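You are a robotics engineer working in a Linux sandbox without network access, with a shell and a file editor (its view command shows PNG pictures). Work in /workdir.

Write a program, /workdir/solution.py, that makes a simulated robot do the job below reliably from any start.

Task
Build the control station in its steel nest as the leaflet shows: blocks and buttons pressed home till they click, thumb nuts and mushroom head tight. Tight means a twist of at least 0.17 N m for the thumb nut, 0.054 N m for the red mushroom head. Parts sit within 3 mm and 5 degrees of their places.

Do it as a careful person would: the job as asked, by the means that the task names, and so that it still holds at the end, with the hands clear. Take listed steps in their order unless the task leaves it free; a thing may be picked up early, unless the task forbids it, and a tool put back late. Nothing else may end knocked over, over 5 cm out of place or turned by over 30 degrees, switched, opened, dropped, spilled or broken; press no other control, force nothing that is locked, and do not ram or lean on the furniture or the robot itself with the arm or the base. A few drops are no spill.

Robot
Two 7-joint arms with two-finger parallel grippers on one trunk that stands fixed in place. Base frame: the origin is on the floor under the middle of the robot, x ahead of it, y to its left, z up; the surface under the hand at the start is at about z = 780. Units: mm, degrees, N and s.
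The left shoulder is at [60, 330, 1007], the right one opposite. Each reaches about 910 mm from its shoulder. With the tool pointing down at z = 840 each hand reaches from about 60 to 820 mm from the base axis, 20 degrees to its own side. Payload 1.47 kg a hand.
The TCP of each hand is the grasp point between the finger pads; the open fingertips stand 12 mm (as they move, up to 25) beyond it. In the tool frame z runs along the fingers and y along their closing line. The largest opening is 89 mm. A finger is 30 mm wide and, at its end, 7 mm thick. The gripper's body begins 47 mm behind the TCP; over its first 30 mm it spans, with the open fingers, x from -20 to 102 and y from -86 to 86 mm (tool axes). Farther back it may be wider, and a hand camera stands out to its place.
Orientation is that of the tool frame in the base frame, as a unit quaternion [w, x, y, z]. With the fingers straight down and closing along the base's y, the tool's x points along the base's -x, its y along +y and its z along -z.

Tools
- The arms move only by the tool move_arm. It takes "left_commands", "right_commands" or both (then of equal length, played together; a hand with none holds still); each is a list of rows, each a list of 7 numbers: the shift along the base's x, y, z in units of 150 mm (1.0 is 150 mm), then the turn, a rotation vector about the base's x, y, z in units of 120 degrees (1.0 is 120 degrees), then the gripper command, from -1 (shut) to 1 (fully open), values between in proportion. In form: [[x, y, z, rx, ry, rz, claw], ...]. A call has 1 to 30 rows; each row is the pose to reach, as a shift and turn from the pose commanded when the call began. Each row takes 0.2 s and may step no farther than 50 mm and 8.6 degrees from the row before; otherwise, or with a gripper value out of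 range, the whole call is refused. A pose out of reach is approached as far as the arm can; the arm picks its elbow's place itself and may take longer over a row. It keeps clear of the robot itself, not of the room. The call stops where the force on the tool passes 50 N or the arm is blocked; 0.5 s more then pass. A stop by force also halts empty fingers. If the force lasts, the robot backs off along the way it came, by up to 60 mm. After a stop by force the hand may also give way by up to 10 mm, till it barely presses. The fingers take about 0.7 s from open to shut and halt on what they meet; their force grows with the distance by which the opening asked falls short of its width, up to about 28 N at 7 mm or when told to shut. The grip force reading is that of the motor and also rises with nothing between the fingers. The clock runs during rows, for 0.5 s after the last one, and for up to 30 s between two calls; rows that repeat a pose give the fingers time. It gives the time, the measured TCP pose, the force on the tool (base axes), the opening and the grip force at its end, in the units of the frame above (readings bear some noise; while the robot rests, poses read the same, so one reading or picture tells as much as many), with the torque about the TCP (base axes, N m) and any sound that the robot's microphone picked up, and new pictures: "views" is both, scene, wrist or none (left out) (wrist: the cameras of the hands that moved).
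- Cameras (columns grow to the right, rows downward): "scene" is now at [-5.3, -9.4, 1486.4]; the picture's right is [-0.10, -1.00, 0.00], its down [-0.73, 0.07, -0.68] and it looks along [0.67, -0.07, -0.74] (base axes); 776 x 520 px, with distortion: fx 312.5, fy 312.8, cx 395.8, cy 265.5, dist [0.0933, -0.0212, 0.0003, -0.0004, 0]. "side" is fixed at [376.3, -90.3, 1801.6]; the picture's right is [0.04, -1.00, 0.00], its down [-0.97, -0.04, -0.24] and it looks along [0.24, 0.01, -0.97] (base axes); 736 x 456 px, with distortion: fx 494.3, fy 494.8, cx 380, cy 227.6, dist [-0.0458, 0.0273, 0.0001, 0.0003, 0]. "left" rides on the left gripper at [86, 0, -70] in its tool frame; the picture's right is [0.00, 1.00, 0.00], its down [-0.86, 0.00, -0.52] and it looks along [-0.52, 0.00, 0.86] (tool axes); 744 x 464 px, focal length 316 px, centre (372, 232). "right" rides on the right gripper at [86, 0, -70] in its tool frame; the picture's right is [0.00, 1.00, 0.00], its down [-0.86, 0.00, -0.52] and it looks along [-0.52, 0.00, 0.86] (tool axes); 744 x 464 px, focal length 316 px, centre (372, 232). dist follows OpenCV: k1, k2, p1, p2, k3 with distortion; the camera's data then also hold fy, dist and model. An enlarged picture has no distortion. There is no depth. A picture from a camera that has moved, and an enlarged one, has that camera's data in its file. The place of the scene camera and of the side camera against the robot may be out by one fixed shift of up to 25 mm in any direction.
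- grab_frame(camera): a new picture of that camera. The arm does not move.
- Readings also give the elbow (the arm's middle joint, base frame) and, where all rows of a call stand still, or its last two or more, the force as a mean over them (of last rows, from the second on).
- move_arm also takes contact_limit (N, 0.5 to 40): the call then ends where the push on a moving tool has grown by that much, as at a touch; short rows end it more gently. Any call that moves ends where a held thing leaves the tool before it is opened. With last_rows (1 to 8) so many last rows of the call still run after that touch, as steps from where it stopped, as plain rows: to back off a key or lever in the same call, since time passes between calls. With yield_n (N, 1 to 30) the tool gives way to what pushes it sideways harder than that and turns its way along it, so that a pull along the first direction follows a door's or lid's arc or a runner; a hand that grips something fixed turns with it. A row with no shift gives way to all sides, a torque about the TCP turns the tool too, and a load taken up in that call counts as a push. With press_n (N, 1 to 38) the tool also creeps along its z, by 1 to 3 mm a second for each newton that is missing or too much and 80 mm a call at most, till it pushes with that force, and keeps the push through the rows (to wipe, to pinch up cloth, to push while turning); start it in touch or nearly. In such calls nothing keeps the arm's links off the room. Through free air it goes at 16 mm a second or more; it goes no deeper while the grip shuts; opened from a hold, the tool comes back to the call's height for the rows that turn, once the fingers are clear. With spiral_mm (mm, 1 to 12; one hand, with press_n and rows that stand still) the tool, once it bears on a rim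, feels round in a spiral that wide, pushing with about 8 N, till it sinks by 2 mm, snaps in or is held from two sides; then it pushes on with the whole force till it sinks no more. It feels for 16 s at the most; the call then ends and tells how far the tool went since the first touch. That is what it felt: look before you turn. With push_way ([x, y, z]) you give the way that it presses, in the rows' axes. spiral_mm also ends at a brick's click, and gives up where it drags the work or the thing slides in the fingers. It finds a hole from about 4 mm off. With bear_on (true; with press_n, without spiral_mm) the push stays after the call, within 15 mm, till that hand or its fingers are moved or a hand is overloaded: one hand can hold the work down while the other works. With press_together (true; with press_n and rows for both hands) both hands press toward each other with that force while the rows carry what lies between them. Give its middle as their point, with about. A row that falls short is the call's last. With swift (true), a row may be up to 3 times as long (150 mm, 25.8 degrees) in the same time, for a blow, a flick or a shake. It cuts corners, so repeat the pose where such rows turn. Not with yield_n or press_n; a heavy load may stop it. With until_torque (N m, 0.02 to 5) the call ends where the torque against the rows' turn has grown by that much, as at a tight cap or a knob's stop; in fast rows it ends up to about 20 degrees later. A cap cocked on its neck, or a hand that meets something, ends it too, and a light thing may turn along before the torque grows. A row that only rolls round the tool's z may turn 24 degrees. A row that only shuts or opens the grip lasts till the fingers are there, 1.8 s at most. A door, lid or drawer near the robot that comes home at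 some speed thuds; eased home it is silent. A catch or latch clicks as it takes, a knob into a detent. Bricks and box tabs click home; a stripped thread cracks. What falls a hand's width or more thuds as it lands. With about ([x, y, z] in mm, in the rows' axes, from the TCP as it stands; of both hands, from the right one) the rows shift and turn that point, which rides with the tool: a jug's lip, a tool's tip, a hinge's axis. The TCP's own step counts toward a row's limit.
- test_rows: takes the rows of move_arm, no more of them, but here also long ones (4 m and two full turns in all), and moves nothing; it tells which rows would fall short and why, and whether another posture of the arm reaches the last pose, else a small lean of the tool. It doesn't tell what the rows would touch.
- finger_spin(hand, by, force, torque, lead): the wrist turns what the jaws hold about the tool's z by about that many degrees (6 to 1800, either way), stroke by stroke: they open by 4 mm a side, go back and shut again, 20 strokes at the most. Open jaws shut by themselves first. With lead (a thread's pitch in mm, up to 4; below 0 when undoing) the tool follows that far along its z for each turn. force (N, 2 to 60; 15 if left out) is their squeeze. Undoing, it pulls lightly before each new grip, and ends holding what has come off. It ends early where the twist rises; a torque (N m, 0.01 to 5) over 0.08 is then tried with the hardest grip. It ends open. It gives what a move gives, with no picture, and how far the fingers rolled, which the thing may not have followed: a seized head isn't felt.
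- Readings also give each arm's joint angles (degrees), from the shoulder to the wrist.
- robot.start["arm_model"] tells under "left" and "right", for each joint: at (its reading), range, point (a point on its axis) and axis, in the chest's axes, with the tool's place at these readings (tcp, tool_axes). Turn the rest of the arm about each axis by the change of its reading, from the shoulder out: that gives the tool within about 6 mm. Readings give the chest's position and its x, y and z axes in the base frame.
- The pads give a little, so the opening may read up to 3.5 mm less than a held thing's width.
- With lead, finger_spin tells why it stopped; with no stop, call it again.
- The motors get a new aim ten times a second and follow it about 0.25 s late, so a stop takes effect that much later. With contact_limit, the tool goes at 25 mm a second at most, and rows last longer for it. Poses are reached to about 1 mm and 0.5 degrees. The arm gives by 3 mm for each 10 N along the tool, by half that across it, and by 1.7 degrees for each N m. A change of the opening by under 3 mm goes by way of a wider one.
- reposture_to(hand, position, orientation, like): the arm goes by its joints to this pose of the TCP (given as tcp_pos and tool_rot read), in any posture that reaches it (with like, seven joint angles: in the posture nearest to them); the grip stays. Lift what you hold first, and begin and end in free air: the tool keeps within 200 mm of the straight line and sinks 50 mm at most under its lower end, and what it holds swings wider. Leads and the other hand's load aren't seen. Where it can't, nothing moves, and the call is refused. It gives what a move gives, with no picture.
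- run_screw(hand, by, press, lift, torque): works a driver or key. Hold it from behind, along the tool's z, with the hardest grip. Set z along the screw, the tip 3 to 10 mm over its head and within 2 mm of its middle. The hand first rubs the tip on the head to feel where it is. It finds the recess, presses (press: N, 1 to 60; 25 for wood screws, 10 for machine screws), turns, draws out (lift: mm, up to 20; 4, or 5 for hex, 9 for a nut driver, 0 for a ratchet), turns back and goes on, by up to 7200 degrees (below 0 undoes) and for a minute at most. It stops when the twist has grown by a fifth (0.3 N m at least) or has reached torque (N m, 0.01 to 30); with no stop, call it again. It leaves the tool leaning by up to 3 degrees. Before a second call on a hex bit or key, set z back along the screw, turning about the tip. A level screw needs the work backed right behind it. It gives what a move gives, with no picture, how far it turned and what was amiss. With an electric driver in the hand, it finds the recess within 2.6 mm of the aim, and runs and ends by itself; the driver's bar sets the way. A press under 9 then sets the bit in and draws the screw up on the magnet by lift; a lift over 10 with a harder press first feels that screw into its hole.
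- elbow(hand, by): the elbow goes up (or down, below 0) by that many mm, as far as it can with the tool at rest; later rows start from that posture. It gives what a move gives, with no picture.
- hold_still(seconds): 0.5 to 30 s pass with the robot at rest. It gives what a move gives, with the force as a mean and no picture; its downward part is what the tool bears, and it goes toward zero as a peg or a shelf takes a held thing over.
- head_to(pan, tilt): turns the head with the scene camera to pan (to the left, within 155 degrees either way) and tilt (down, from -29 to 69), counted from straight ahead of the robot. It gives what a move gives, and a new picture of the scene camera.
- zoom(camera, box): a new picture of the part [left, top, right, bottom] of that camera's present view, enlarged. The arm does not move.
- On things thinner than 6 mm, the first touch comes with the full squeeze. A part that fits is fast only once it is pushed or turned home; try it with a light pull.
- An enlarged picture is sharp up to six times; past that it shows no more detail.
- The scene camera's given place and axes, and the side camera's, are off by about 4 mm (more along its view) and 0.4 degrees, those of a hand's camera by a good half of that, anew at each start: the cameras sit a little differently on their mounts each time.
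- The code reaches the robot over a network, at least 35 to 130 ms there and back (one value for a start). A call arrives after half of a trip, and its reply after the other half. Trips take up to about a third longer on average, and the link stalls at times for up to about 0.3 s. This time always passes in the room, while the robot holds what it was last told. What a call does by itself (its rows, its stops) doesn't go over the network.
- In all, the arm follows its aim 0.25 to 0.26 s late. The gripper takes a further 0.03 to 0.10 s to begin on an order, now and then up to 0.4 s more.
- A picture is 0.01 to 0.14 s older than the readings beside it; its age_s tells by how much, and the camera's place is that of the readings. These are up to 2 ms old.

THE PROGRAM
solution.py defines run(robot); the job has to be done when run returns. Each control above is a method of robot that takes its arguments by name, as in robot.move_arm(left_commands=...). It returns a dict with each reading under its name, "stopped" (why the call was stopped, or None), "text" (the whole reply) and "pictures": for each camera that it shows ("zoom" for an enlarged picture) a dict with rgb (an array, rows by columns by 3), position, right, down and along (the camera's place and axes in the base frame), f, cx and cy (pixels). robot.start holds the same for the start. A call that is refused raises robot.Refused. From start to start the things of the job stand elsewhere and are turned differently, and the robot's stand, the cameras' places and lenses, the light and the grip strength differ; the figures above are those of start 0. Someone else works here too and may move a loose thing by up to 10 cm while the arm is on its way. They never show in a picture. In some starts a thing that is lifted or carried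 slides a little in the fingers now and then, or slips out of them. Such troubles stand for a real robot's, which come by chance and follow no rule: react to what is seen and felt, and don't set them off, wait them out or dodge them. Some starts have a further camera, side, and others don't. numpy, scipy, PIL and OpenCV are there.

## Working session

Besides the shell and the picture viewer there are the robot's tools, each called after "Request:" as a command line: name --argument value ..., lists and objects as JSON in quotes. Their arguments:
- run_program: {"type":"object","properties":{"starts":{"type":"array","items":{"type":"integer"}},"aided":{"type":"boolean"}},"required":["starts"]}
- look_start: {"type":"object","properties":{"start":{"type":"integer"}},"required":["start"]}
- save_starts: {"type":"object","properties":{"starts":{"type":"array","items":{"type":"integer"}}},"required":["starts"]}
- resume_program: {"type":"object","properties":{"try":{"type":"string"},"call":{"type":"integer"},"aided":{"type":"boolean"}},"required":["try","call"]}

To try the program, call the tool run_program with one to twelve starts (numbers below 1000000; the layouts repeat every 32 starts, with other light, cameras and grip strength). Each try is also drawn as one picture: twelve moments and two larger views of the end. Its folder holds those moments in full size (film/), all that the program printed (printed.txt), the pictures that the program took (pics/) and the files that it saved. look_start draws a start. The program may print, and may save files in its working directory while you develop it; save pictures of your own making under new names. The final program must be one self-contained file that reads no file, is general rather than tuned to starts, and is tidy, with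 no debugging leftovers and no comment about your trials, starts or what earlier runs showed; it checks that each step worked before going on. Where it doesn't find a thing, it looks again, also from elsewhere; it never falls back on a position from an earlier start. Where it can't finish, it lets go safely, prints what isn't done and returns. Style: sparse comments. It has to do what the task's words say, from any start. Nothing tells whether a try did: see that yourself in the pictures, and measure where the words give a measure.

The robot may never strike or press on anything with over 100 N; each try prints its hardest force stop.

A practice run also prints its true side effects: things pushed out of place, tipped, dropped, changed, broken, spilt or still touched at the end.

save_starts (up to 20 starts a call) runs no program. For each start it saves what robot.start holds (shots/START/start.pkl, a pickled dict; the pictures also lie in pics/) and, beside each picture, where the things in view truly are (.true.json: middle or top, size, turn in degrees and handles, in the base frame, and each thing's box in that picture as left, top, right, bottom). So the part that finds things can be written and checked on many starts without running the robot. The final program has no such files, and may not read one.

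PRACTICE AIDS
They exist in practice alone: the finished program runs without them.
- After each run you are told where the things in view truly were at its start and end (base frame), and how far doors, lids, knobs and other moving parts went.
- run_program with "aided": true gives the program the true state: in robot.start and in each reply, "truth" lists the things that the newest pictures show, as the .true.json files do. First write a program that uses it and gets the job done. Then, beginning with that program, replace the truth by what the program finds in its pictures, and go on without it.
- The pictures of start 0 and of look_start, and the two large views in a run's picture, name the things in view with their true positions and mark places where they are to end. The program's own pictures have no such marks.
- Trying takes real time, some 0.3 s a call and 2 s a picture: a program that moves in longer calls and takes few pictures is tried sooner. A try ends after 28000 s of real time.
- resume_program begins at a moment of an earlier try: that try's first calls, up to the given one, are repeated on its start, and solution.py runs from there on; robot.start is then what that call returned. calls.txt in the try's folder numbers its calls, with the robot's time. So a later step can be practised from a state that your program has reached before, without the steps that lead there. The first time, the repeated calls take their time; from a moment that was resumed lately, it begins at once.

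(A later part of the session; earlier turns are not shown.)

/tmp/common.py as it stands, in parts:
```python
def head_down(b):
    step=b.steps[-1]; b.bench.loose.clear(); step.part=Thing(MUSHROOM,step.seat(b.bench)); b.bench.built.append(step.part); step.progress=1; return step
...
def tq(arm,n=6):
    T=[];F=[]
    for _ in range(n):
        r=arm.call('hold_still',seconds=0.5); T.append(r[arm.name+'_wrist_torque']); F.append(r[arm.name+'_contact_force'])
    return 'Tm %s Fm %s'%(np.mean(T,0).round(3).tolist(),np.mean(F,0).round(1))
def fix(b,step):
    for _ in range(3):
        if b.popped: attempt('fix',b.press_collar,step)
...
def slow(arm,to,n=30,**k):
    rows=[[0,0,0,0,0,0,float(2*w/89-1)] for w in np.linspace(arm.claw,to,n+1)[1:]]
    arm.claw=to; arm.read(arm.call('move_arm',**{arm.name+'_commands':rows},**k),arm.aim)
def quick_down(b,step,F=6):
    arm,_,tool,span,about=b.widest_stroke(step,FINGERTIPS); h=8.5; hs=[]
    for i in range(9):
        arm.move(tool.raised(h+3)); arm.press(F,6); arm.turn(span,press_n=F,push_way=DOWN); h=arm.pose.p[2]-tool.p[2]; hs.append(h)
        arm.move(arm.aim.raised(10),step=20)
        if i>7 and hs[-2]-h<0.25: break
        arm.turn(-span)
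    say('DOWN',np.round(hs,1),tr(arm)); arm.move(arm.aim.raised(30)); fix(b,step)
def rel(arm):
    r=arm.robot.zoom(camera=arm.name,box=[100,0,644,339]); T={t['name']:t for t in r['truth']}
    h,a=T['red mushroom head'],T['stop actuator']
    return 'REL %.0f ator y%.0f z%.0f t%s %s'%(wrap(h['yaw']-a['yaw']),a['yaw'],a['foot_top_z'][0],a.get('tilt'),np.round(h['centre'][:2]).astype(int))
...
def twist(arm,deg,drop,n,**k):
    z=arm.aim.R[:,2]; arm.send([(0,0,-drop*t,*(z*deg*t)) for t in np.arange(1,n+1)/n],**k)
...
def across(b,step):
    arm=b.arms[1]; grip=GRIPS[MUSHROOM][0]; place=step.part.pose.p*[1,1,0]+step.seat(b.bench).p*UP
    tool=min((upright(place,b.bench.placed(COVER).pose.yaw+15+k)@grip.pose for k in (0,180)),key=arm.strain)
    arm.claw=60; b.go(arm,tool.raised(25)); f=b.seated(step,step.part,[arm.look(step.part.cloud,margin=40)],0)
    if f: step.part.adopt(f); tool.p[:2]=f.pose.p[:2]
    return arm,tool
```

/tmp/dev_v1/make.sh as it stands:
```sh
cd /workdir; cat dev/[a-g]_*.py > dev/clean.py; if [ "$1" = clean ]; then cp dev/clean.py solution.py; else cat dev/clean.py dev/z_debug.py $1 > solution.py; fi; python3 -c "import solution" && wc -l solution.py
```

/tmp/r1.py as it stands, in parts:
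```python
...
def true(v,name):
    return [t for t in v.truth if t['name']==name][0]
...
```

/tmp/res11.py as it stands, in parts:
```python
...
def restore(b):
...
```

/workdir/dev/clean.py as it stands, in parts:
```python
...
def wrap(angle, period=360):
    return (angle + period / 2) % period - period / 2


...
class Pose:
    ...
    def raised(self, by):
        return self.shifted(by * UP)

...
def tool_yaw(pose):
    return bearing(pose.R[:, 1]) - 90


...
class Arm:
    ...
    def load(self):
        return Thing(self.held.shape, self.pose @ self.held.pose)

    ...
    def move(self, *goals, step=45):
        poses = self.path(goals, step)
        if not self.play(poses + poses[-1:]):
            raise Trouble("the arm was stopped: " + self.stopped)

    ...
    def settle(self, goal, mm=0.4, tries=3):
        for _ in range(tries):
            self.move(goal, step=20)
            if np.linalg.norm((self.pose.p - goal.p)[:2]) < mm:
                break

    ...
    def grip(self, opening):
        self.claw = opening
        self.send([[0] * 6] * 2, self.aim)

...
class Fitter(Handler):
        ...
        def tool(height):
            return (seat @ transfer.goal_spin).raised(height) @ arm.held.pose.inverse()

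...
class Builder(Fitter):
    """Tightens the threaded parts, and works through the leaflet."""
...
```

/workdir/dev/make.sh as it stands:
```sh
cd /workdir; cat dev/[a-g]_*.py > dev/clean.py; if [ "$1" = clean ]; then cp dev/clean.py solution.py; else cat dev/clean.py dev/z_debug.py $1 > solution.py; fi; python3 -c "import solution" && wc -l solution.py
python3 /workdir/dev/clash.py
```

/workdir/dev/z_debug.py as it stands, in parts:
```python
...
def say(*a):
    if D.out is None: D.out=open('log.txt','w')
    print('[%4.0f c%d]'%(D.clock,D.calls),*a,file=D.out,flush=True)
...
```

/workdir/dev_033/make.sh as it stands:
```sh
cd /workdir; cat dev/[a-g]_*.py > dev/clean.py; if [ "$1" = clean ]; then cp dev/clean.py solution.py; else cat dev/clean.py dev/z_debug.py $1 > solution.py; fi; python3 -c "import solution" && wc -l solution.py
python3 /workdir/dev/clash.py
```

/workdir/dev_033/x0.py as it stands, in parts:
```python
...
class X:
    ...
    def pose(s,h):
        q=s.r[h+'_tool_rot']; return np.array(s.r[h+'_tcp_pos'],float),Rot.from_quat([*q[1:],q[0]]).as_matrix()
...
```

```bash
cd /workdir; cat dev/f_plan.py; cat dev/z_debug.py
```

```text
# ---------------------------------------------------------------- grips and paths

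HOVER, LEAST_GAP = 55, 0.8


class Grip:
    """A way to hold a shape, given by the pose of the pads' ends in the shape's frame."""

    def __init__(self, ends, width, play, cost):
        self.pose = ends @ Pose([0, 0, -tip_reach(width)])
        self.width, self.opening, self.cost = width, width + play, cost
        self.centred = not ends.p[:2].any() and ends.tilt > 149


def grips(width, turns, asides, heights, leans=(0, 12, 22, 30), plays=(12, 7), cost=0):
    """Grips from above in all combinations; the earlier a choice is listed, the better."""
    return [Grip(tool_pose(about_z(turn % 180) @ [aside, 0, height], turn, lean), width, play,
                 cost + abs(aside - asides[0]) / np.ptp(asides) * 2 + 1.5 * heights.index(height) + lean / 8 + k / 2)
            for turn, aside, height, lean, (k, play) in product(turns, asides, heights, leans, enumerate(plays))]


def righting_grips(width, turns, point):
    """Slanted grips round a point, with which a fallen part can be given a quarter turn."""
    return [Grip(tool_pose(point, turn, lean) @ Pose([aside, 0, depth]), width, play, 10 + abs(aside) / 7 - depth / 4)
            for turn, lean, aside, depth, play in product(turns, (58, 66, -24, -32, 148, 156), (0, -7, 7), (7, 3), (12, 7))]


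GRIPS = {BOX: grips(56, (0, 180), (0, -20, 20, -40, 40), (13, 18, 23.5), (0, 12, 22), plays=(16, 8)),
         COVER: grips(56, (0, 180), (0, -20, 20, -40, 40), (6, 12, 15.5), (0, 12, 22), plays=(16, 8)),
         GLAND: grips(20, (0, 180), (9, 12, 0), (6, 11.5, 15)) + righting_grips(20, (0, 180), (0, 0, 10))
         + grips(32, (90, 270), (0, -8, 8), (6, 11.5), cost=14),
         NUT: grips(24, (0,), (0, -7, 7), (5, 8, 11.5)) + righting_grips(24, (0,), (0, 0, 10)),
         MUSHROOM: grips(40, (0,), (0, -7, 7), (7, 11.5)) + righting_grips(40, (0,), (0, 0, 13)),
         **{shape: grips(29, (0,), (0, -8, 8), (13.5, 16, 9)) + righting_grips(29, (0,), (0, 0, 16))
            for shape in BUTTONS.values()},
         **{shape: grips(20, (90,), (0, -6, 6, -12, 12), (16, 21, 25)) + righting_grips(20, (90,), (0, 0, 18))
            + grips(BLOCK_LENGTHS[colour], (0,), (0, -8, 8), (16, 21, 25), cost=1)
            + righting_grips(BLOCK_LENGTHS[colour], (0,), (0, 0, 18)) for colour, shape in BLOCKS.items()}}
FINGERTIPS = [Grip(tool_pose([0, 0, MUSHROOM.high[2]], 0, lean), 0, 0, lean / 4) for lean in (0, 12)]


def slanted_pose(point, heading, lean):
    """The open hand on its side, reaching toward heading with its lower fingertip at the point."""
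    side = np.sign(lean)
    return tool_pose(point, heading + 90 * side) @ Pose(R=rot([lean, 0, 0])) @ Pose([0, -52 * side, -11.5])


def spins(shape):
    count = shape.symmetry or 24
    return [Pose(R=about_z(360 * k / count)) for k in range(count)]


def hand_boxes(opening, width):
    """Low and high corners, in the tool frame, of one side of the hand as it closes from opening to width."""
    tip, half = tip_reach(width), opening / 2
    boxes = vec((-15, 15, width / 2, half + 8, tip), (-8, 8, width / 2, half + 14, tip - 10),
                (-14, 14, 0, half + 16, tip - 38), (-14, 14, 0, half + 52, tip - 55),
                (-28, 28, 0, 56 + opening / 3, -45), (0, 103, 0, 22, -55), (-55, 55, 0, 60, -77))
    return np.c_[boxes[:, [0, 2]], np.full(len(boxes), -250)], boxes[:, [1, 3, 4]]


def gap(points, low, high):
    outside = np.maximum(np.maximum(low - points[:, None], points[:, None] - high), 0)
    return np.sqrt((outside ** 2).sum(-1).min(initial=1e4))


class Room:
    """The obstacles as they are now, but for the things at hand."""

    def __init__(self, bench, *without):
        self.bench, self.points = bench, bench.obstacles(without)
        self.tree = KDTree(self.points[:, :2])

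    def near(self, pose, radius):
        return self.points[self.tree.query_ball_point(pose.p[:2], radius)]

    def for_hand(self, tool, opening, width):
        low, high = hand_boxes(opening, width)
        rise = np.minimum(low * tool.R[2], high * tool.R[2])
        lowest = tool.p[2] + (rise[:, 0] + rise[:, 2] - high[:, 1] * abs(tool.R[2, 1])).min()
        points = self.near(tool, 135 + 150 * np.hypot(*tool.R[2, :2]))
        local = tool.inverse()(points[points[:, 2] > lowest - 15])
        local[:, 1] = abs(local[:, 1])
        slim = (local[:, 0] < 30) & (local[:, 0] > -30) & (local[:, 1] < high[0, 1] + 25)
        return min(gap(local[slim | (local[:, 2] < -15)], low, high), lowest - self.bench.floor(tool.p), 15)

    def for_load(self, shape, pose):
        points = self.near(Pose(pose(shape.middle)), shape.radius + 20)
        return gap(pose.inverse()(points), shape.low, shape.high)

    def for_arm(self, arm, tool):
        if arm.held:
            return min(self.for_hand(tool, arm.width, arm.width), self.for_load(arm.held.shape, tool @ arm.held.pose))
        return self.for_hand(tool, max(arm.claw, arm.width), min(arm.claw, arm.width))

    def lifted(self, arm, tool):
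        return next((tool.raised(z) for z in range(0, 200, 10) if self.for_arm(arm, tool.raised(z)) > 8), tool)

    def crowding(self, tool, grip):
        """How tight it is for the hand here, and on its way down."""
        room = self.for_hand(tool, grip.opening, grip.width)
        if room > LEAST_GAP and tool.R[2, 2] > -0.99:
            room = min(room, *[self.for_hand(tool.raised(z), grip.opening, grip.width) for z in (15, 35)])
        return max(0, 6 / room - 1) if room > LEAST_GAP else np.inf


def effort(arm, tool):
    """The arm's strain here and on its way down; the fingers must close along the level."""
    return max(arm.strain(tool), arm.strain(tool.raised(HOVER))) if abs(tool.R[2, 1]) < 0.45 else np.inf


class Site:
    """A pose of a shape, with the best spin of each grip there."""

    def __init__(self, room, shape, pose):
        self.room, self.shape, self.pose, self.known = room, shape, pose, {}

    def best(self, arm, grip):
        if (arm, grip) not in self.known:
            tools = [(self.pose @ spin @ grip.pose, spin) for spin in spins(self.shape)]
            found = np.inf, None
            for cost, tool, spin in sorted(((effort(arm, tool), tool, spin) for tool, spin in tools), key=first):
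                if cost < found[0] - 0.3:
                    found = min(found, (cost + self.room.crowding(tool, grip), spin), key=first)
            self.known[arm, grip] = found
        return self.known[arm, grip]


class Transfer:
    def __init__(self, cost, arm, grip, source, goal):
        self.cost, self.arm, self.grip = cost, arm, grip
        self.pick_spin, self.goal_spin = source.best(arm, grip)[1], goal.best(arm, grip)[1]
        self.goal = goal.pose @ self.goal_spin


def best_transfer(arms, source, goal, limit=np.inf):
    found = None
    for grip in sorted(GRIPS[source.shape], key=lambda grip: grip.cost):
        for arm in arms:
            cost = grip.cost + 2 * arm.tried[grip]
            for site in (source, goal):
                cost += site.best(arm, grip)[0] if cost < limit else 0
            if cost < limit:
                found, limit = Transfer(cost, arm, grip, source, goal), cost
    return found


def free_spots(room, shape, near, rests):
    """Poses on bare bench, the handiest first."""
    bare = room.bench.bare
    bare = bare[bare[:, 2] > min(shape.radius, 40) + 6]
    spare = np.minimum(bare[:, 2] + 15, room.tree.query(bare[:, :2])[0]) - min(shape.radius, 40)
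    merit = np.linalg.norm(bare[:, :2] - near[:2], axis=1) - 6 * spare.clip(max=50) + 2 * (400 - bare[:, 0]).clip(0)
    chosen = []
    for x, y, _ in bare[spare > 15][np.argsort(merit[spare > 15])]:
        if all(np.hypot(x - a, y - b) > 55 for a, b in chosen):
            chosen.append((x, y))
            for rest, yaw in product(rests, (90, 0, 45, 135, 270, 180) if shape.symmetry or rests[0][2, 2] < 1 else (0,)):
                pose = upright([x, y, room.bench.height], yaw) @ shape.resting(rest)
                if room.for_load(shape, pose) > 12:
                    yield pose


def route(arm, room, goal):
    """Way points to the goal, as low as keeps the hand and its load clear."""
    start = arm.aim

    def drawn_in(pose):
        out = (pose.p - arm.shoulder) * [1, 1, 0]
        return pose.shifted(-unit(out) * np.clip(np.linalg.norm(out) - 520, 0, 160))

    hanging = start.p[2] - (start @ arm.held.pose)(arm.held.shape.cloud)[:, 2].min() if arm.held else 26
    reach = max(WRIST_REACH, arm.posture(start)[0], arm.posture(goal)[0]) + 4
    options = []
    for z in max(room.bench.height + 44 + hanging, min(start.p[2], goal.p[2])) + vec(0, 15, 30, 50, 75, 110, 160):
        up, over = start.at_height(max(z, start.p[2])), goal.at_height(max(z, goal.p[2]))
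        for ways in ([up, over], [up, drawn_in(up), drawn_in(over), over]):
            poses = arm.path(ways, 20, 10)[len(arm.path([up], 20, 10)) - 1:]
            if all(arm.posture(pose)[0] < reach for pose in poses):
                options.append((min(room.for_arm(arm, pose) for pose in poses), ways + [goal]))
                if options[-1][0] > 12:
                    return options[-1][1]
    gap_left, ways = max(options, key=first, default=(0, None))
    if gap_left < LEAST_GAP:
        raise Trouble("there is no clear way")
    return ways


# ======== debug hooks (development only)
import pickle, time, traceback, functools
np.set_printoptions(suppress=True, linewidth=200, precision=2)
NAMES={'steel nest':NEST,'station box':BOX,'station cover':COVER,'cable gland':GLAND,'thumb nut':NUT,'red mushroom head':MUSHROOM,'green contact block':BLOCKS[GREEN],'blue lamp block':BLOCKS[BLUE],'red contact block':BLOCKS[RED],'green run button':BUTTONS[GREEN],'blue pilot lens':BUTTONS[BLUE],'stop actuator':BUTTONS[RED],'housing tray':TRAYS[0],'button tray':TRAYS[1]}
class D: clock=0; n=0; truth=[]; log=[]; calls=0; out=None; t0=time.time(); views=[]; states=[]
def say(*a):
    if D.out is None: D.out=open('log.txt','w')
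    print('[%4.0f c%d]'%(D.clock,D.calls),*a,file=D.out,flush=True)
class Spy:
    def __init__(s,r): s.r=r; s.start=r.start; s.Refused=r.Refused
    def __getattr__(s,name):
        def f(**k):
            D.calls+=1
            r=getattr(s.r,name)(**k); D.clock=r.get('clock',D.clock)
            if name=='zoom': D.truth=r.get('truth') or []
            else:
                x=[l for l in r['text'].split('\n') if not l.startswith(('left','right','chest','head','clock'))]
                if x: say('   >',name,[l[:150] for l in x])
            return r
        return f
def truth_of(shape,pose,T):
    c=pose(shape.middle); tt=[t for t in T if NAMES.get(t['name']) is shape]
    if not tt: return 'no truth'
    t=min(tt,key=lambda t:np.linalg.norm(c-t['centre']))
    return 'err xy %s foot %.1f yaw %.1f tilt %.1f/%s'%((c-t['centre'])[:2].round(1),pose(shape.cloud)[:,2].min()-t['foot_top_z'][0],wrap(pose.yaw-t['yaw'],360/shape.symmetry) if shape.symmetry else 0,pose.tilt,t.get('tilt'))
def hook(cls,name):
    def deco(g):
        f=getattr(cls,name)
        setattr(cls,name,lambda *a,**k:g(f,*a,**k)); return g
    return deco
@hook(Arm,'view')
def _(f,arm,box):
    v=f(arm,box); D.n+=1; v.n=D.n; v.truth=D.truth; v.marks=[]
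    D.log.append(dict(n=D.n,jpg=cv2.imencode('.jpg',v.rgb[...,::-1],[1,93])[1].tobytes(),given=(v.given.p,v.given.R),f=v.focal,centre=v.centre,hand=arm.name,w=arm.width,truth=D.truth,marks=v.marks,clock=D.clock,tcp=arm.pose.p))
    return v
def mark(view,tag,thing):
    view.marks.append((tag,thing.shape.name,thing.pose.p,thing.pose.R))
    say(' ',tag,'#%d'%view.n,thing.shape.name,'sc %.2f'%thing.score,thing.pose.p.round(1),truth_of(thing.shape,thing.pose,view.truth))
@hook(Arm,'read')
def _(f,arm,reply,aim=None):
    f(arm,reply,aim); arm.joints=np.round(reply[arm.name+'_joint angles']).astype(int)
@hook(Builder,'get_ready')
def _(f,b):
    f(b); T=[t for e in D.log for t in e['truth']]
    say('height %.2f'%b.bench.height,'missing',[s.name for s in b.bench.missing()],'clutter',len(b.bench.clutter),'leads',len(b.leads),'real %.0f'%(time.time()-D.t0))
    for t in b.bench.things: say('  thing',t.shape.name,'%.2f'%t.score,t.level,t.pose.p.round(),round(t.pose.yaw),truth_of(t.shape,t.pose,T))
    D.bench=([(t.shape.name,t.pose.p,t.pose.R) for t in b.bench.things],b.bench.clutter,b.bench.bare,b.bench.height)
@hook(Builder,'plan')
def _(f,b,shape,seat):
    D.states.append((D.calls,shape.name,[[(t.shape.name,t.pose.p,t.pose.R) for t in g] for g in (b.bench.fixed,b.bench.loose,b.bench.built)]))
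    part,t,direct=r=f(b,shape,seat); g=t.grip
    say('PLAN',part.shape.name,part.pose.p.round(),'direct' if direct else 'relay to %s'%t.goal.p.round(),t.arm.name,'cost %.1f'%t.cost,'w',g.width,'op',g.opening,(g.pose@Pose([0,0,tip_reach(g.width)])).p.round(1),'lean %.0f'%(180-g.pose.tilt),'real %.0f'%(time.time()-D.t0)); return r
@hook(Builder,'widest_stroke')
def _(f,b,step,choice):
    arm,g,s,e,_=r=f(b,step,choice); say('STROKE',arm.name,round(tool_yaw(s)),round(e),(g.pose@Pose([0,0,tip_reach(g.width)])).p.round(1),'op',g.opening,'lean %.0f'%(180-g.pose.tilt)); return r
@hook(Builder,'press_collar')
def _(f,b,step):
    say('RECLICK'); f(b,step); say('RECLICKED')
@hook(Arm,'look')
def _(f,arm,*a,**k):
    D.view=f(arm,*a,**k); return D.view
@hook(Builder,'confirm')
def _(f,b,arm,part):
    try: f(b,arm,part)
    finally: mark(D.view,'confirm' if part.level else 'confirm(free)',part)
@hook(Builder,'sight_load')
def _(f,b,arm,view):
    p=arm.held.pose; r=f(b,arm,view)
    t=Thing(arm.held.shape,view.tool@arm.held.pose); t.score=arm.held.edge_score; mark(view,'load' if r else 'load UNCLEAR',t)
    if not p.near(arm.held.pose,1,2): say('      SHIFT',arm.held.pose.p-p.p,rotvec_of(arm.held.pose.R@p.R.T),'w',arm.width)
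    return r
@hook(Builder,'sight_seat')
def _(f,b,step,views):
    seat=f(b,step,views); base=Thing(step.base,seat@step.offset.inverse()); base.score=judge(base,views,b.bench.around(b.bench.placed(step.base)))[1]; mark(views[-1],'base',base); D.seat=seat
    say('      moved',seat.p-step.seat(b.bench).p); return seat
@hook(Builder,'seated')
def _(f,b,step,part,views,height):
    r=f(b,step,part,views,height); mark(views[0],'verify' if r else 'verify FAILED',r or part); say('      off seat',(r or part).pose.p-step.seat(b.bench).p); return r
@hook(Arm,'press')
def _(f,arm,force,*a,**k):
    o=lambda:((arm.pose@arm.held.pose).p-D.seat.p).round(1) if arm.held else arm.pose.p
    o0=o(); f(arm,force,*a,**k); say('  slide' if 'slide' in k else '  press',force,o0,'->',o(),'F',arm.force,'w',arm.width)
@hook(Arm,'settle')
def _(f,arm,goal,*a,**k):
    c=D.calls; f(arm,goal,*a,**k); say('  settle',D.calls-c,(arm.pose.p-goal.p).round(1),rotvec_of(arm.pose.R@goal.R.T).round(1))
@hook(Arm,'feel')
def _(f,arm,goal,*a,**k):
    r=f(arm,goal,*a,**k); say('  feel',r,(arm.pose.p-goal.p).round(1),'F',arm.force); return r
@hook(Arm,'turn')
def _(f,arm,deg,*a,**k):
    j=arm.twist; f(arm,deg,*a,**k)
    if (arm.claw<arm.width-0.5 or 'press_n' in k) and deg>0: say('  roll %.0f did %.1f'%(deg,j-arm.twist),arm.pose.p,'T',arm.torque,'F',arm.force,'w',arm.width,k.get('press_n',''))
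@hook(Arm,'move')
def _(f,arm,*goals,**k):
    f(arm,*goals,**k)
    if not arm.pose.near(goals[-1],2.5,1.5) and k.get('step')!=20: say('  MOVE OFF',arm.name,arm.pose.p-goals[-1].p,goals[-1].p,arm.joints)
    if len(goals)>1: say('  went',arm.name,arm.pose.p.round(),round(tool_yaw(arm.pose)),arm.joints,'aside %.0f'%arm.elbow_aside,np.round(arm.posture(arm.pose)))
@hook(Arm,'lift_elbow')
def _(f,arm):
    f(arm); say('  ELBOW',arm.name,arm.joints,'aside %.0f'%arm.elbow_aside)
@hook(Arm,'take_posture')
def _(f,arm,pose):
    f(arm,pose); say('  POSTURE',arm.name,arm.joints,'aside %.0f'%arm.elbow_aside)
_init=Trouble.__init__
def _ti(s,*a): _init(s,*a); say('TROUBLE',*a)
Trouble.__init__=_ti
@hook(Bench,'search')
def _(f,b,views,area,*a,**k):
    before=list(b.things); t0=time.time(); f(b,views,area,*a,**k)
    if len(before)>8:
        T=[t for v in views for t in v.truth]; say('search',a,k,'%.0fs'%(time.time()-t0),'views',[v.n for v in views][::3],'missing',[s.name for s in b.missing()])
        for t in b.things:
            if t not in before: say('   found',t.shape.name,'%.2f'%t.score,t.pose.p.round(),truth_of(t.shape,t.pose,T))
_binit=Builder.__init__
def _bi(s,r): _binit(s,r); D.b=s
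Builder.__init__=_bi
_run=run
def run(robot):
    try: _run(Spy(robot))
    except Exception: say(traceback.format_exc()); print(traceback.format_exc()[-600:])
    import resource; say('END real %.0f'%(time.time()-D.t0),'cpu %.0f'%time.process_time(),'rss',resource.getrusage(0).ru_maxrss//1024)
    pickle.dump((D.log,{a.name:(a.lens.mount.p,a.lens.mount.R,a.lens.gain) for a in D.b.arms},getattr(D,'bench',None),D.states),open('views.pkl','wb'))
```

```bash
cd /workdir; ls shots; cat > /tmp/q.py <<'E'
import json,glob,numpy as np
for s in range(16):
    for f in sorted(glob.glob(f'shots/{s}/pics/*.true.json')):
        T=json.load(open(f)); T=T if isinstance(T,list) else T.get('things',T)
        n=[t for t in T if t['name']=='steel nest']
        if n: print(s,n[0]['centre'],n[0]['yaw']); break
E
python3 /tmp/q.py; cat dev/a_base.py; grep -n "finger_spin" runs/049_start11/log.txt | head; grep -n "" runs/049_start11/log.txt | grep -v "went\|MOVE OFF\|moved\|off seat\|settle\|  thing\|roll\|press\|POSTURE\|feel" | cut -c1-260 | tail -40
```

```text
0
1
10
11
12
13
14
15
2
3
4
5
6
7
8
9
0 [690.0, -20.0, 789.0] -91.0
1 [572.0, 29.0, 789.0] -88.0
2 [483.0, 15.0, 789.0] -174.0
3 [575.0, 133.0, 789.0] -94.0
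4 [443.0, 27.0, 789.0] -81.0
5 [650.0, -30.0, 789.0] -89.0
6 [563.0, 130.0, 789.0] -90.0
7 [500.0, 174.0, 789.0] -137.0
8 [555.0, 143.0, 789.0] -16.0
9 [471.0, 204.0, 789.0] 176.0
10 [583.0, 184.0, 789.0] -177.0
11 [434.0, 127.0, 789.0] 66.0
12 [458.0, 70.0, 789.0] -2.0
13 [505.0, -10.0, 789.0] -16.0
14 [563.0, 130.0, 789.0] -90.0
15 [563.0, 80.0, 789.0] -90.0
"""Builds the control station in its nest, guided by the two hand cameras."""
import re
from collections import Counter
from functools import lru_cache
from itertools import groupby, islice, product
from operator import itemgetter

import cv2
import numpy as np
from scipy import ndimage
from scipy.spatial import KDTree
from scipy.spatial.transform import Rotation

UP = np.array([0.0, 0.0, 1.0])
TOOL_DOWN = np.diag([-1.0, 1.0, -1.0])
first = itemgetter(0)


def vec(*values):
    return np.array(values, float)


def unit(v):
    return v / np.maximum(np.linalg.norm(v, axis=-1, keepdims=True), 1e-9)


def rot(rotvec):
    return Rotation.from_rotvec(rotvec, degrees=True).as_matrix()


def rotvec_of(R):
    return Rotation.from_matrix(R).as_rotvec(degrees=True)


def about_z(angle):
    return rot([0, 0, angle])


def wrap(angle, period=360):
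    return (angle + period / 2) % period - period / 2


def bearing(v):
    return np.degrees(np.arctan2(v[1], v[0]))


def angle_between(a, b):
    return np.degrees(np.arccos(np.clip(a @ b, -1, 1)))


class Pose:
    def __init__(self, p=(0, 0, 0), R=np.eye(3)):
        self.p, self.R = np.array(p, float), R

    def __matmul__(self, other):
        return Pose(self(other.p), self.R @ other.R)

    def __call__(self, points):
        return np.asarray(points, float) @ self.R.T + self.p

    def inverse(self):
        return Pose(-self.R.T @ self.p, self.R.T)

    def shifted(self, by):
        return Pose(self.p + by, self.R)

    def raised(self, by):
        return self.shifted(by * UP)

    def at_height(self, z):
        return self.raised(z - self.p[2])

    def near(self, other, mm, degrees):
        return np.linalg.norm(self.p - other.p) < mm and np.linalg.norm(rotvec_of(self.R @ other.R.T)) < degrees

    @property
    def yaw(self):
        return bearing(self.R[:, 0])

    @property
    def tilt(self):
        return angle_between(self.R[:, 2], UP)


def upright(p, yaw=0):
    return Pose(p, about_z(yaw))


def tool_pose(p, yaw, lean=0):
    """Fingers down; the hand camera looks toward yaw, and lean swings the fingers the other way."""
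    return Pose(p, about_z(yaw) @ TOOL_DOWN @ rot([0, lean, 0]))


def tool_yaw(pose):
    return bearing(pose.R[:, 1]) - 90


class Trouble(Exception):
    pass


FULL_OPENING = 89.0
ROW_UNITS = vec(150, 150, 150, 120, 120, 120)
WRIST_REACH, WRIST_BEHIND, WRIST_ASIDE, MOST_TWIST = 636, 247, 76, 160
CAMERA = Pose([85.7, 0, -70], np.array([[0, -0.8562, -0.5167], [1, 0, 0], [0, -0.5167, 0.8562]]))
FOCAL, PICTURE = 316.2, vec(744, 464)


def tip_reach(opening):
    return np.interp(opening, [0, 20, 29, 40, 56, 72, 89], [25, 25.4, 25.1, 24.3, 22, 18.3, 12.2])
64:[1085 c108]    > finger_spin ['fingers rolled: 1.0', 'strokes: 2', 'stopped: the twist at the wrist rose to the torque asked for']
90:[1157 c151]    > finger_spin ['fingers rolled: 1.0', 'strokes: 2', 'stopped: the twist at the wrist rose to the torque asked for']
123:[1245 c201]    > finger_spin ['fingers rolled: 1.0', 'strokes: 2', 'stopped: the twist at the wrist rose to the torque asked for']
131:[1278 c221]    > finger_spin ['fingers rolled: 1.0', 'strokes: 2', 'stopped: the twist at the wrist rose to the torque asked for']
139:[1308 c239]    > finger_spin ['fingers rolled: 1.0', 'strokes: 2', 'stopped: the twist at the wrist rose to the torque asked for']
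100:[1182 c170]    > test_rows ['every row is in reach']
103:[1187 c172] TROUBLE something is in the way of the hand
106:[1191 c174] RECLICK
108:[1197 c177]    > test_rows ['every row is in reach']
113:[1211 c186]    > move_arm ['heard: snap']
116:[1219 c190] RECLICKED
119:[1226 c193]   verify #4 mushroom head sc 0.87 [452.  165.5 859.7] err xy [ 0.  -0.4] foot -0.3 yaw 0.0 tilt 0.2/0
122:[1233 c200] SPIN 10 [-0.1  1.5  2. ] REL 72 ator y99 z832 t0 [452 166]
124:[1245 c202]    SPUN popped False [-0.   1.6  2.2] w 60.2 REL 75 ator y97 z832 t0 [452 166]
126:[1255 c209] CLOSE 35 popped False [-0.2  0.2  0.5] w 39.9 [ 1.5 -0.4  0.3] REL 75 ator y97 z832 t0 [452 166]
127:[1255 c210] TROUBLE the robot refused: last_rows goes with contact_limit, without body_aid, and is less than the rows
128:[1257 c212]    TWIST popped False did 56 [0.2 0.4 0.1] w 45.5 REL 72 ator y92 z832 t0 [452 166]
130:[1266 c220] SPIN 5 [-0.5 -0.3  1.3] REL 72 ator y92 z832 t0 [452 166]
132:[1278 c222]    SPUN popped False [-0.2 -0.3  1.6] w 58.8 REL 74 ator y90 z832 t0 [452 166]
134:[1285 c227] CLOSE 35 popped False [-0.1 -0.1  0.8] w 39.9 [ 0.5 -0.4  0.2] REL 74 ator y90 z832 t0 [452 166]
135:[1285 c228] TROUBLE the robot refused: last_rows goes with contact_limit, without body_aid, and is less than the rows
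136:[1287 c230]    TWIST popped False did 56 [-0.5  0.9  0.6] w 44.3 REL 72 ator y84 z832 t0 [452 166]
138:[1296 c238] SPIN 5 [ 1.  -0.   0.2] REL 72 ator y84 z832 t0 [452 166]
140:[1308 c240]    SPUN popped False [0.2 0.7 0.6] w 58.6 REL 74 ator y82 z832 t0 [452 166]
142:[1320 c248]    > move_arm ['heard: pop']
143:[1320 c249] CLOSE 36 popped True [ 0.4 -0.   1.4] w 40.1 [ 0.   0.1 -0.8] REL 75 ator y81 z832 t0 [452 166]
144:[1322 c251] RECLICK
147:[1336 c256]    > test_rows ['every row is in reach']
150:[1346 c262]    > move_arm ["stopped in row 7 (right hand): the force on the tool changed by as much as was asked; the commanded pose now lies on the row's line, as far along as t"]
152:[1351 c266]    > move_arm ['heard: snap']
154:[1362 c270] RECLICKED
157:[1368 c273]   verify #5 mushroom head sc 0.88 [452.4 165.2 859.7] err xy [ 0.4 -0.7] foot -0.3 yaw 0.0 tilt 0.2/0
160:[1380 c281] CLOSE 36 popped False [0.1 0.6 1.1] w 39.8 [ 0.7 -0.2 -0.4] REL 74 ator y79 z832 t0 [452 166]
161:[1380 c282] TROUBLE the robot refused: last_rows goes with contact_limit, without body_aid, and is less than the rows
162:[1382 c283]    > move_arm ['heard: pop']
163:[1382 c284]    TWIST popped True did 56 [0.7 0.3 1.1] w 45.5 REL 72 ator y70 z832 t0 [453 166]
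164:[1385 c286] RECLICK
167:[1395 c290]    > test_rows ['every row is in reach']
170:[1400 c292] TROUBLE something is in the way of the hand
173:[1405 c294] RECLICK
175:[1410 c297]    > test_rows ['every row is in reach']
179:[1419 c302]    > move_arm ["stopped in row 8 (right hand): the force on the tool changed by as much as was asked; the commanded pose now lies on the row's line, as far along as t"]
181:[1423 c305]    > move_arm ['heard: snap']
183:[1430 c309] RECLICKED
186:[1432 c311] END real 545 cpu 19 rss 117
```

```bash
cd /workdir; grep "STEP\|start\|nut \[" runs/050_start11/log.txt | cut -c1-100 | awk '{printf "%s|", $0; if (NR%2==0) print ""}' | sed 's/\[ *[0-9]* c[0-9]*\] STEP//g'; python3 - <<'E'
import pickle,numpy as np
log,*_=pickle.load(open('runs/033_start11/views.pkl','rb'))
last=None
for e in log:
    s=[(tuple(np.round(t['centre']).astype(int)),t['yaw']) for t in e['truth'] if t['name']=='thumb nut' and t['centre'][2]>840]
    if s and s!=last: print(e['n'],round(e['clock']),[(list(map(int,a)),b) for a,b in s]); last=s
E
ls runs/033_start11; grep -v "^ *$" runs/033_start11/printed.txt | tail -30 | cut -c1-300
```

```text
[   0 c0] nut [402.56  53.6  849.92]|[ 887 c5] start 82.0|
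 -2 tool -115.2 nut 82.0 T0 -0.11 T -0.033| -2 tool -113.2 nut 82.0 T0 -0.14 T -0.053|
 -2 tool -110.9 nut 83.0 T0 -0.05 T -0.030| -2 tool -109.3 nut 83.0 T0 -0.07 T -0.043|
 -2 tool -106.8 nut 83.0 T0 -0.03 T -0.023| -2 tool -104.7 nut 83.0 T0 0.00 T -0.033|
 -2 tool -102.9 nut 83.0 T0 0.01 T 0.013| -2 tool -100.8 nut 83.0 T0 0.02 T 0.037|
 -5 tool -96.2 nut 84.0 T0 -0.17 T -0.017| -5 tool -91.1 nut 88.0 T0 -0.17 T -0.023|
 -5 tool -86.1 nut 93.0 T0 -0.14 T -0.040| -5 tool -81.2 nut 98.0 T0 -0.09 T -0.030|
 -5 tool -75.8 nut 103.0 T0 -0.06 T -0.013| -5 tool -70.9 nut 108.0 T0 -0.02 T -0.033|
 -5 tool -66.1 nut 113.0 T0 -0.03 T -0.023| -5 tool -60.8 nut 118.0 T0 -0.01 T -0.010|
 5 tool -65.8 nut 113.0 T0 0.01 T 0.003| 5 tool -70.5 nut 109.0 T0 0.07 T -0.003|
 5 tool -75.8 nut 103.0 T0 0.02 T 0.030| 5 tool -80.5 nut 99.0 T0 0.09 T 0.043|
 5 tool -85.7 nut 93.0 T0 0.12 T 0.057| 5 tool -90.6 nut 89.0 T0 0.17 T 0.063|
 2 tool -92.4 nut 88.0 T0 0.15 T 0.067| 2 tool -94.3 nut 86.0 T0 0.18 T 0.097|
 2 tool -96.3 nut 85.0 T0 0.22 T 0.107| 2 tool -98.2 nut 83.0 T0 0.23 T 0.117|
 2 tool -100.3 nut 82.0 T0 0.27 T 0.130| 2 tool -102.5 nut 80.0 T0 0.26 T 0.083|
 2 tool -104.5 nut 79.0 T0 0.21 T 0.097| 2 tool -106.4 nut 79.0 T0 0.27 T 0.143|
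 2 tool -108.2 nut 78.0 T0 0.18 T 0.097| 2 tool -110.4 nut 78.0 T0 0.24 T 0.107|
 2 tool -112.3 nut 77.0 T0 0.21 T 0.113| 2 tool -114.2 nut 77.0 T0 0.21 T 0.100|
 2 tool -116.4 nut 77.0 T0 0.25 T 0.150| 2 tool -118.4 nut 76.0 T0 0.17 T 0.107|
 2 tool -120.4 nut 76.0 T0 0.17 T 0.103| 2 tool -122.4 nut 76.0 T0 0.15 T 0.107|
 2 tool -124.6 nut 76.0 T0 0.14 T 0.083| 2 tool -126.4 nut 76.0 T0 0.09 T 0.120|
 2 tool -128.8 nut 76.0 T0 0.07 T 0.083| 2 tool -130.7 nut 76.0 T0 0.08 T 0.030|
 2 tool -132.8 nut 76.0 T0 0.08 T 0.017| 2 tool -134.8 nut 76.0 T0 0.03 T -0.027|
 2 tool -136.7 nut 76.0 T0 -0.07 T -0.047| 2 tool -138.7 nut 76.0 T0 0.11 T 0.097|
 2 tool -140.6 nut 76.0 T0 0.26 T 0.130| -2 tool -139.1 nut 77.0 T0 -0.19 T -0.070|
 -2 tool -137.5 nut 77.0 T0 -0.27 T -0.067| -2 tool -135.5 nut 79.0 T0 -0.25 T -0.047|
 -2 tool -133.3 nut 81.0 T0 -0.19 T -0.053| -2 tool -131.4 nut 83.0 T0 -0.20 T -0.060|
 -2 tool -129.2 nut 85.0 T0 -0.23 T -0.067| -2 tool -127.1 nut 87.0 T0 -0.15 T -0.040|
 -2 tool -125.2 nut 89.0 T0 -0.16 T -0.057| -2 tool -123.1 nut 91.0 T0 -0.10 T -0.030|
 -2 tool -121.2 nut 93.0 T0 -0.09 T -0.050| -2 tool -119.2 nut 95.0 T0 -0.09 T -0.010|
 -2 tool -116.9 nut 97.0 T0 -0.04 T -0.030|81 466 [([420, 77, 893], 103.0)]
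82 468 [([404, 52, 869], 103.0)]
83 478 [([403, 54, 856], 103.0)]
84 592 [([402, 54, 850], 81.0)]
87 605 [([455, 170, 892], 50.0), ([402, 54, 850], 81.0)]
88 608 [([468, 198, 868], 50.0), ([402, 54, 850], 81.0)]
89 617 [([467, 200, 856], 50.0), ([402, 53, 850], 81.0)]
90 734 [([467, 200, 850], 28.0), ([401, 54, 850], 81.0)]
95 771 [([467, 200, 850], 28.0), ([402, 54, 850], 81.0)]
105 842 [([467, 201, 850], 28.0), ([403, 54, 850], 81.0)]
110 873 [([467, 200, 850], 28.0), ([403, 54, 850], 81.0)]
111 1016 [([467, 200, 850], 28.0), ([402, 53, 850], 81.0)]
120 2078 [([466, 200, 850], 29.0), ([402, 53, 850], 81.0)]
122 2304 [([467, 200, 850], 29.0), ([402, 53, 850], 81.0)]
123 2429 [([467, 200, 850], 29.0), ([402, 53, 850], 82.0)]
calls.txt
film
film.png
log.txt
pics
printed.txt
solution.py
views.pkl
gland: it does not go home
mushroom head: it is not tight
mushroom head: it is not tight
mushroom head: it is not tight
mushroom head: it is not tight
mushroom head: it is not tight
mushroom head: it is not tight
mushroom head: it is not tight
mushroom head: it is not tight
mushroom head: it is not tight
mushroom head: it is not tight
mushroom head: it is not tight
mushroom head: it is not tight
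mushroom head: it is not tight
Not done: mushroom head
```

```bash
cd /workdir; for r in 043 044 045 046 047 048; do echo == $r; grep -h "HARD\|STEP\|OPEN" runs/${r}_start11/log.txt | cut -c1-150 | head -24; done
```

```text
== 043
== 044
== 045
== 046
[1066 c103]    OPEN False False
[1104 c138]    OPEN True True
[1198 c194]    OPEN False False
[1221 c211]    OPEN True True
[1319 c271]    OPEN False False
[1350 c296]    OPEN True True
[1444 c357]    OPEN True True
[1533 c415]    OPEN False False
[1572 c450]    OPEN False False
[1612 c485]    OPEN False False
== 047
[ 927 c63] OPEN False [417  89] z832 y17 t0
== 048
[1042 c80]    OPEN True True
[1111 c113]    OPEN False False
[1123 c123]    OPEN True True
[1192 c156]    OPEN False False
[1206 c166]    OPEN False False
[1216 c175] HARD True Tm [-0.08, 0.055, 0.01] Fm [-3.  -3.6 16.4] REL 72 ator y113 z832 t0 [453 167]
[1221 c180]    STEP 3 True T 0.03 Tm [-0.067, 0.027, 0.003] Fm [-3.  -1.5 15.6] REL 72 ator y112 z832 t0 [453 167]
[1225 c185]    STEP 3 True T -0.02 Tm [-0.063, 0.01, -0.027] Fm [-2.1 -1.4 15.7] REL 72 ator y112 z832 t0 [453 167]
[1229 c190]    STEP 3 True T 0.05 Tm [-0.093, 0.05, 0.02] Fm [-1.1 -1.4 16.1] REL 73 ator y111 z832 t0 [453 167]
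[1234 c195]    STEP 3 True T 0.13 Tm [-0.187, 0.143, 0.05] Fm [-3.4 -3.7 20.6] REL 72 ator y109 z832 t0 [453 167]
[1238 c200]    STEP 5 True T 0.16 Tm [-0.197, 0.147, 0.107] Fm [-2.6 -3.3 22. ] REL 72 ator y104 z832 t0 [454 167]
[1242 c205]    STEP 5 True T 0.20 Tm [-0.19, 0.04, 0.13] Fm [-1.6 -3.7 23.6] REL 72 ator y99 z832 t1 [454 167]
[1246 c210]    STEP 10 True T 0.18 Tm [-0.18, -0.027, 0.117] Fm [-2.  -3.1 23.2] REL 73 ator y89 z831 t1 [454 167]
[1251 c215]    STEP 20 True T 0.21 Tm [-0.21, -0.21, 0.19] Fm [ 2.4 -0.5 22.9] REL 72 ator y72 z831 t6 [455 169]
[1255 c220]    STEP -10 True T -0.18 Tm [-0.257, 0.0, -0.147] Fm [-0.3 -1.8 24.1] REL 72 ator y81 z831 t4 [454 168]
[1259 c225]    STEP -20 True T -0.16 Tm [-0.017, 0.193, -0.143] Fm [-1.4  0.9 24.8] REL 72 ator y101 z831 t5 [453 170]
[1264 c230]    STEP 10 True T 0.13 Tm [-0.157, -0.033, 0.13] Fm [ 0.3 -0.7 23.8] REL 72 ator y92 z831 t4 [454 168]
[1268 c235]    STEP 10 True T 0.25 Tm [-0.207, -0.16, 0.19] Fm [ 3.1  1.  24. ] REL 72 ator y82 z831 t5 [455 168]
[1272 c240]    STEP 10 True T 0.37 Tm [-0.277, -0.19, 0.297] Fm [ 2.5 -0.1 24.5] REL 72 ator y72 z831 t7 [455 169]
[1276 c245]    STEP 20 True T 0.92 Tm [-0.463, 0.043, 0.83] Fm [-7.  -9.7 29.7] REL 72 ator y55 z831 t6 [449 167]
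[1278 c247]    OPEN True REL 72 ator y49 z833 t0 [452 166]
```

```bash
cd /workdir; cat > /tmp/x.py <<'E'
def _build(b):
    restore(b); step=head_down(b); quick_down(b,step)
    for i in range(10):
        fix(b,step); arm,tool=across(b,step)
        arm.grip(45); arm.settle(tool.raised(1),0.3,4); p0=arm.pose.p
        k=dict(yield_n=1) if i%2 else {}
        say('TRY',i,k,(arm.pose.p-tool.p).round(1),rel(arm))
        slow(arm,38,**k); say('   CLOSED',b.popped,(arm.pose.p-p0).round(1),'w',arm.width,tq(arm,2))
        if not b.popped:
            y=tool_yaw(arm.pose); T=(0.06,0.06,0.08,0.08,0.1,0.1,0.07,0.07,0.06,0.06)[i]; twist(arm,36,0,24,until_torque=T)
            say('   TWIST',T,b.popped,'did %.1f'%wrap(y-tool_yaw(arm.pose)),bool(arm.stopped),arm.torque,arm.force,rel(arm))
        if not b.popped:
            twist(arm,8,0,4); say('   MORE',b.popped,arm.torque,arm.force,rel(arm))
        twist(arm,-20,0,8); say('   BACK',b.popped,arm.torque,arm.force,rel(arm))
        arm.grip(48); say('   OPEN',b.popped,rel(arm)); arm.move(arm.aim.raised(30),step=20)
Builder.build=_build
E
sh dev/make.sh "/tmp/res11.py /tmp/common.py /tmp/x.py"
```

```text
2080 solution.py
twice: ['run']
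undefined: set()
```

Request:
resume_program --try "033_start11" --call 550 --aided true

```text
start 11: the program ran to its end; ended at 1287 s after 266 calls; force stops 0; side effects: none; picture: runs/051_start11/film.png
truly, at the start (base frame, mm): steel nest middle [434.0, 127.0, 789.0], turned 66.0 degrees; station box middle [490.0, 415.0, 817.0], turned -90.0 degrees; cable gland middle [653.0, 407.0, 794.0], turned 2.0 degrees; cable gland middle [743.0, 40.0, 790.0], turned 38.0 degrees; station cover middle [580.0, 415.0, 795.0], turned -90.0 degrees; green contact block middle [509.0, -109.0, 801.0], turned 161.0 degrees; blue lamp block middle [640.0, -90.0, 801.0], turned -68.0 degrees; red contact block middle [659.0, 96.0, 797.0], turned -144.0 degrees; thumb nut middle [601.0, 221.0, 788.0], turned 60.0 degrees; thumb nut middle [648.0, 152.0, 788.0], turned 124.0 degrees; green run button middle [558.0, -240.0, 797.0], turned 0.0 degrees; blue pilot lens middle [662.0, 36.0, 794.0], turned 76.0 degrees; stop actuator middle [585.0, 59.0, 799.0], turned 76.0 degrees; red mushroom head middle [465.0, -185.0, 795.0], turned 117.0 degrees; button tray middle [558.0, -155.0, 787.0], turned -90.0 degrees; orange wooden block middle [478.0, -375.0, 802.0], turned -8.0 degrees
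truly, at the end (base frame, mm): steel nest middle [434.0, 127.0, 789.0], turned 66.0 degrees; station box middle [434.0, 126.0, 823.0], turned 66.0 degrees; cable gland middle [476.0, 222.0, 810.0], turned 66.0 degrees; cable gland middle [393.0, 31.0, 810.0], turned -114.0 degrees; station cover middle [435.0, 127.0, 831.0], turned 66.0 degrees; thumb nut middle [466.0, 200.0, 850.0], turned 28.0 degrees; thumb nut middle [402.0, 53.0, 850.0], turned 82.0 degrees; green run button middle [418.0, 89.0, 845.0], turned 37.0 degrees; blue pilot lens middle [435.0, 127.0, 847.0], turned 21.0 degrees; stop actuator middle [452.0, 165.0, 851.0], turned 124.0 degrees; red mushroom head middle [452.0, 165.0, 871.0], turned -159.0 degrees; yellow wooden block middle [475.0, -444.0, 802.0], turned 3.0 degrees; orange wooden block middle [478.0, -375.0, 802.0], turned -8.0 degrees; white wooden block middle [542.0, -373.0, 802.0], turned 4.0 degrees; green wooden block middle [555.0, -424.0, 802.0], turned -5.0 degrees; block tray middle [556.0, -410.0, 793.0], turned -1.0 degrees
Not done: mushroom head
```

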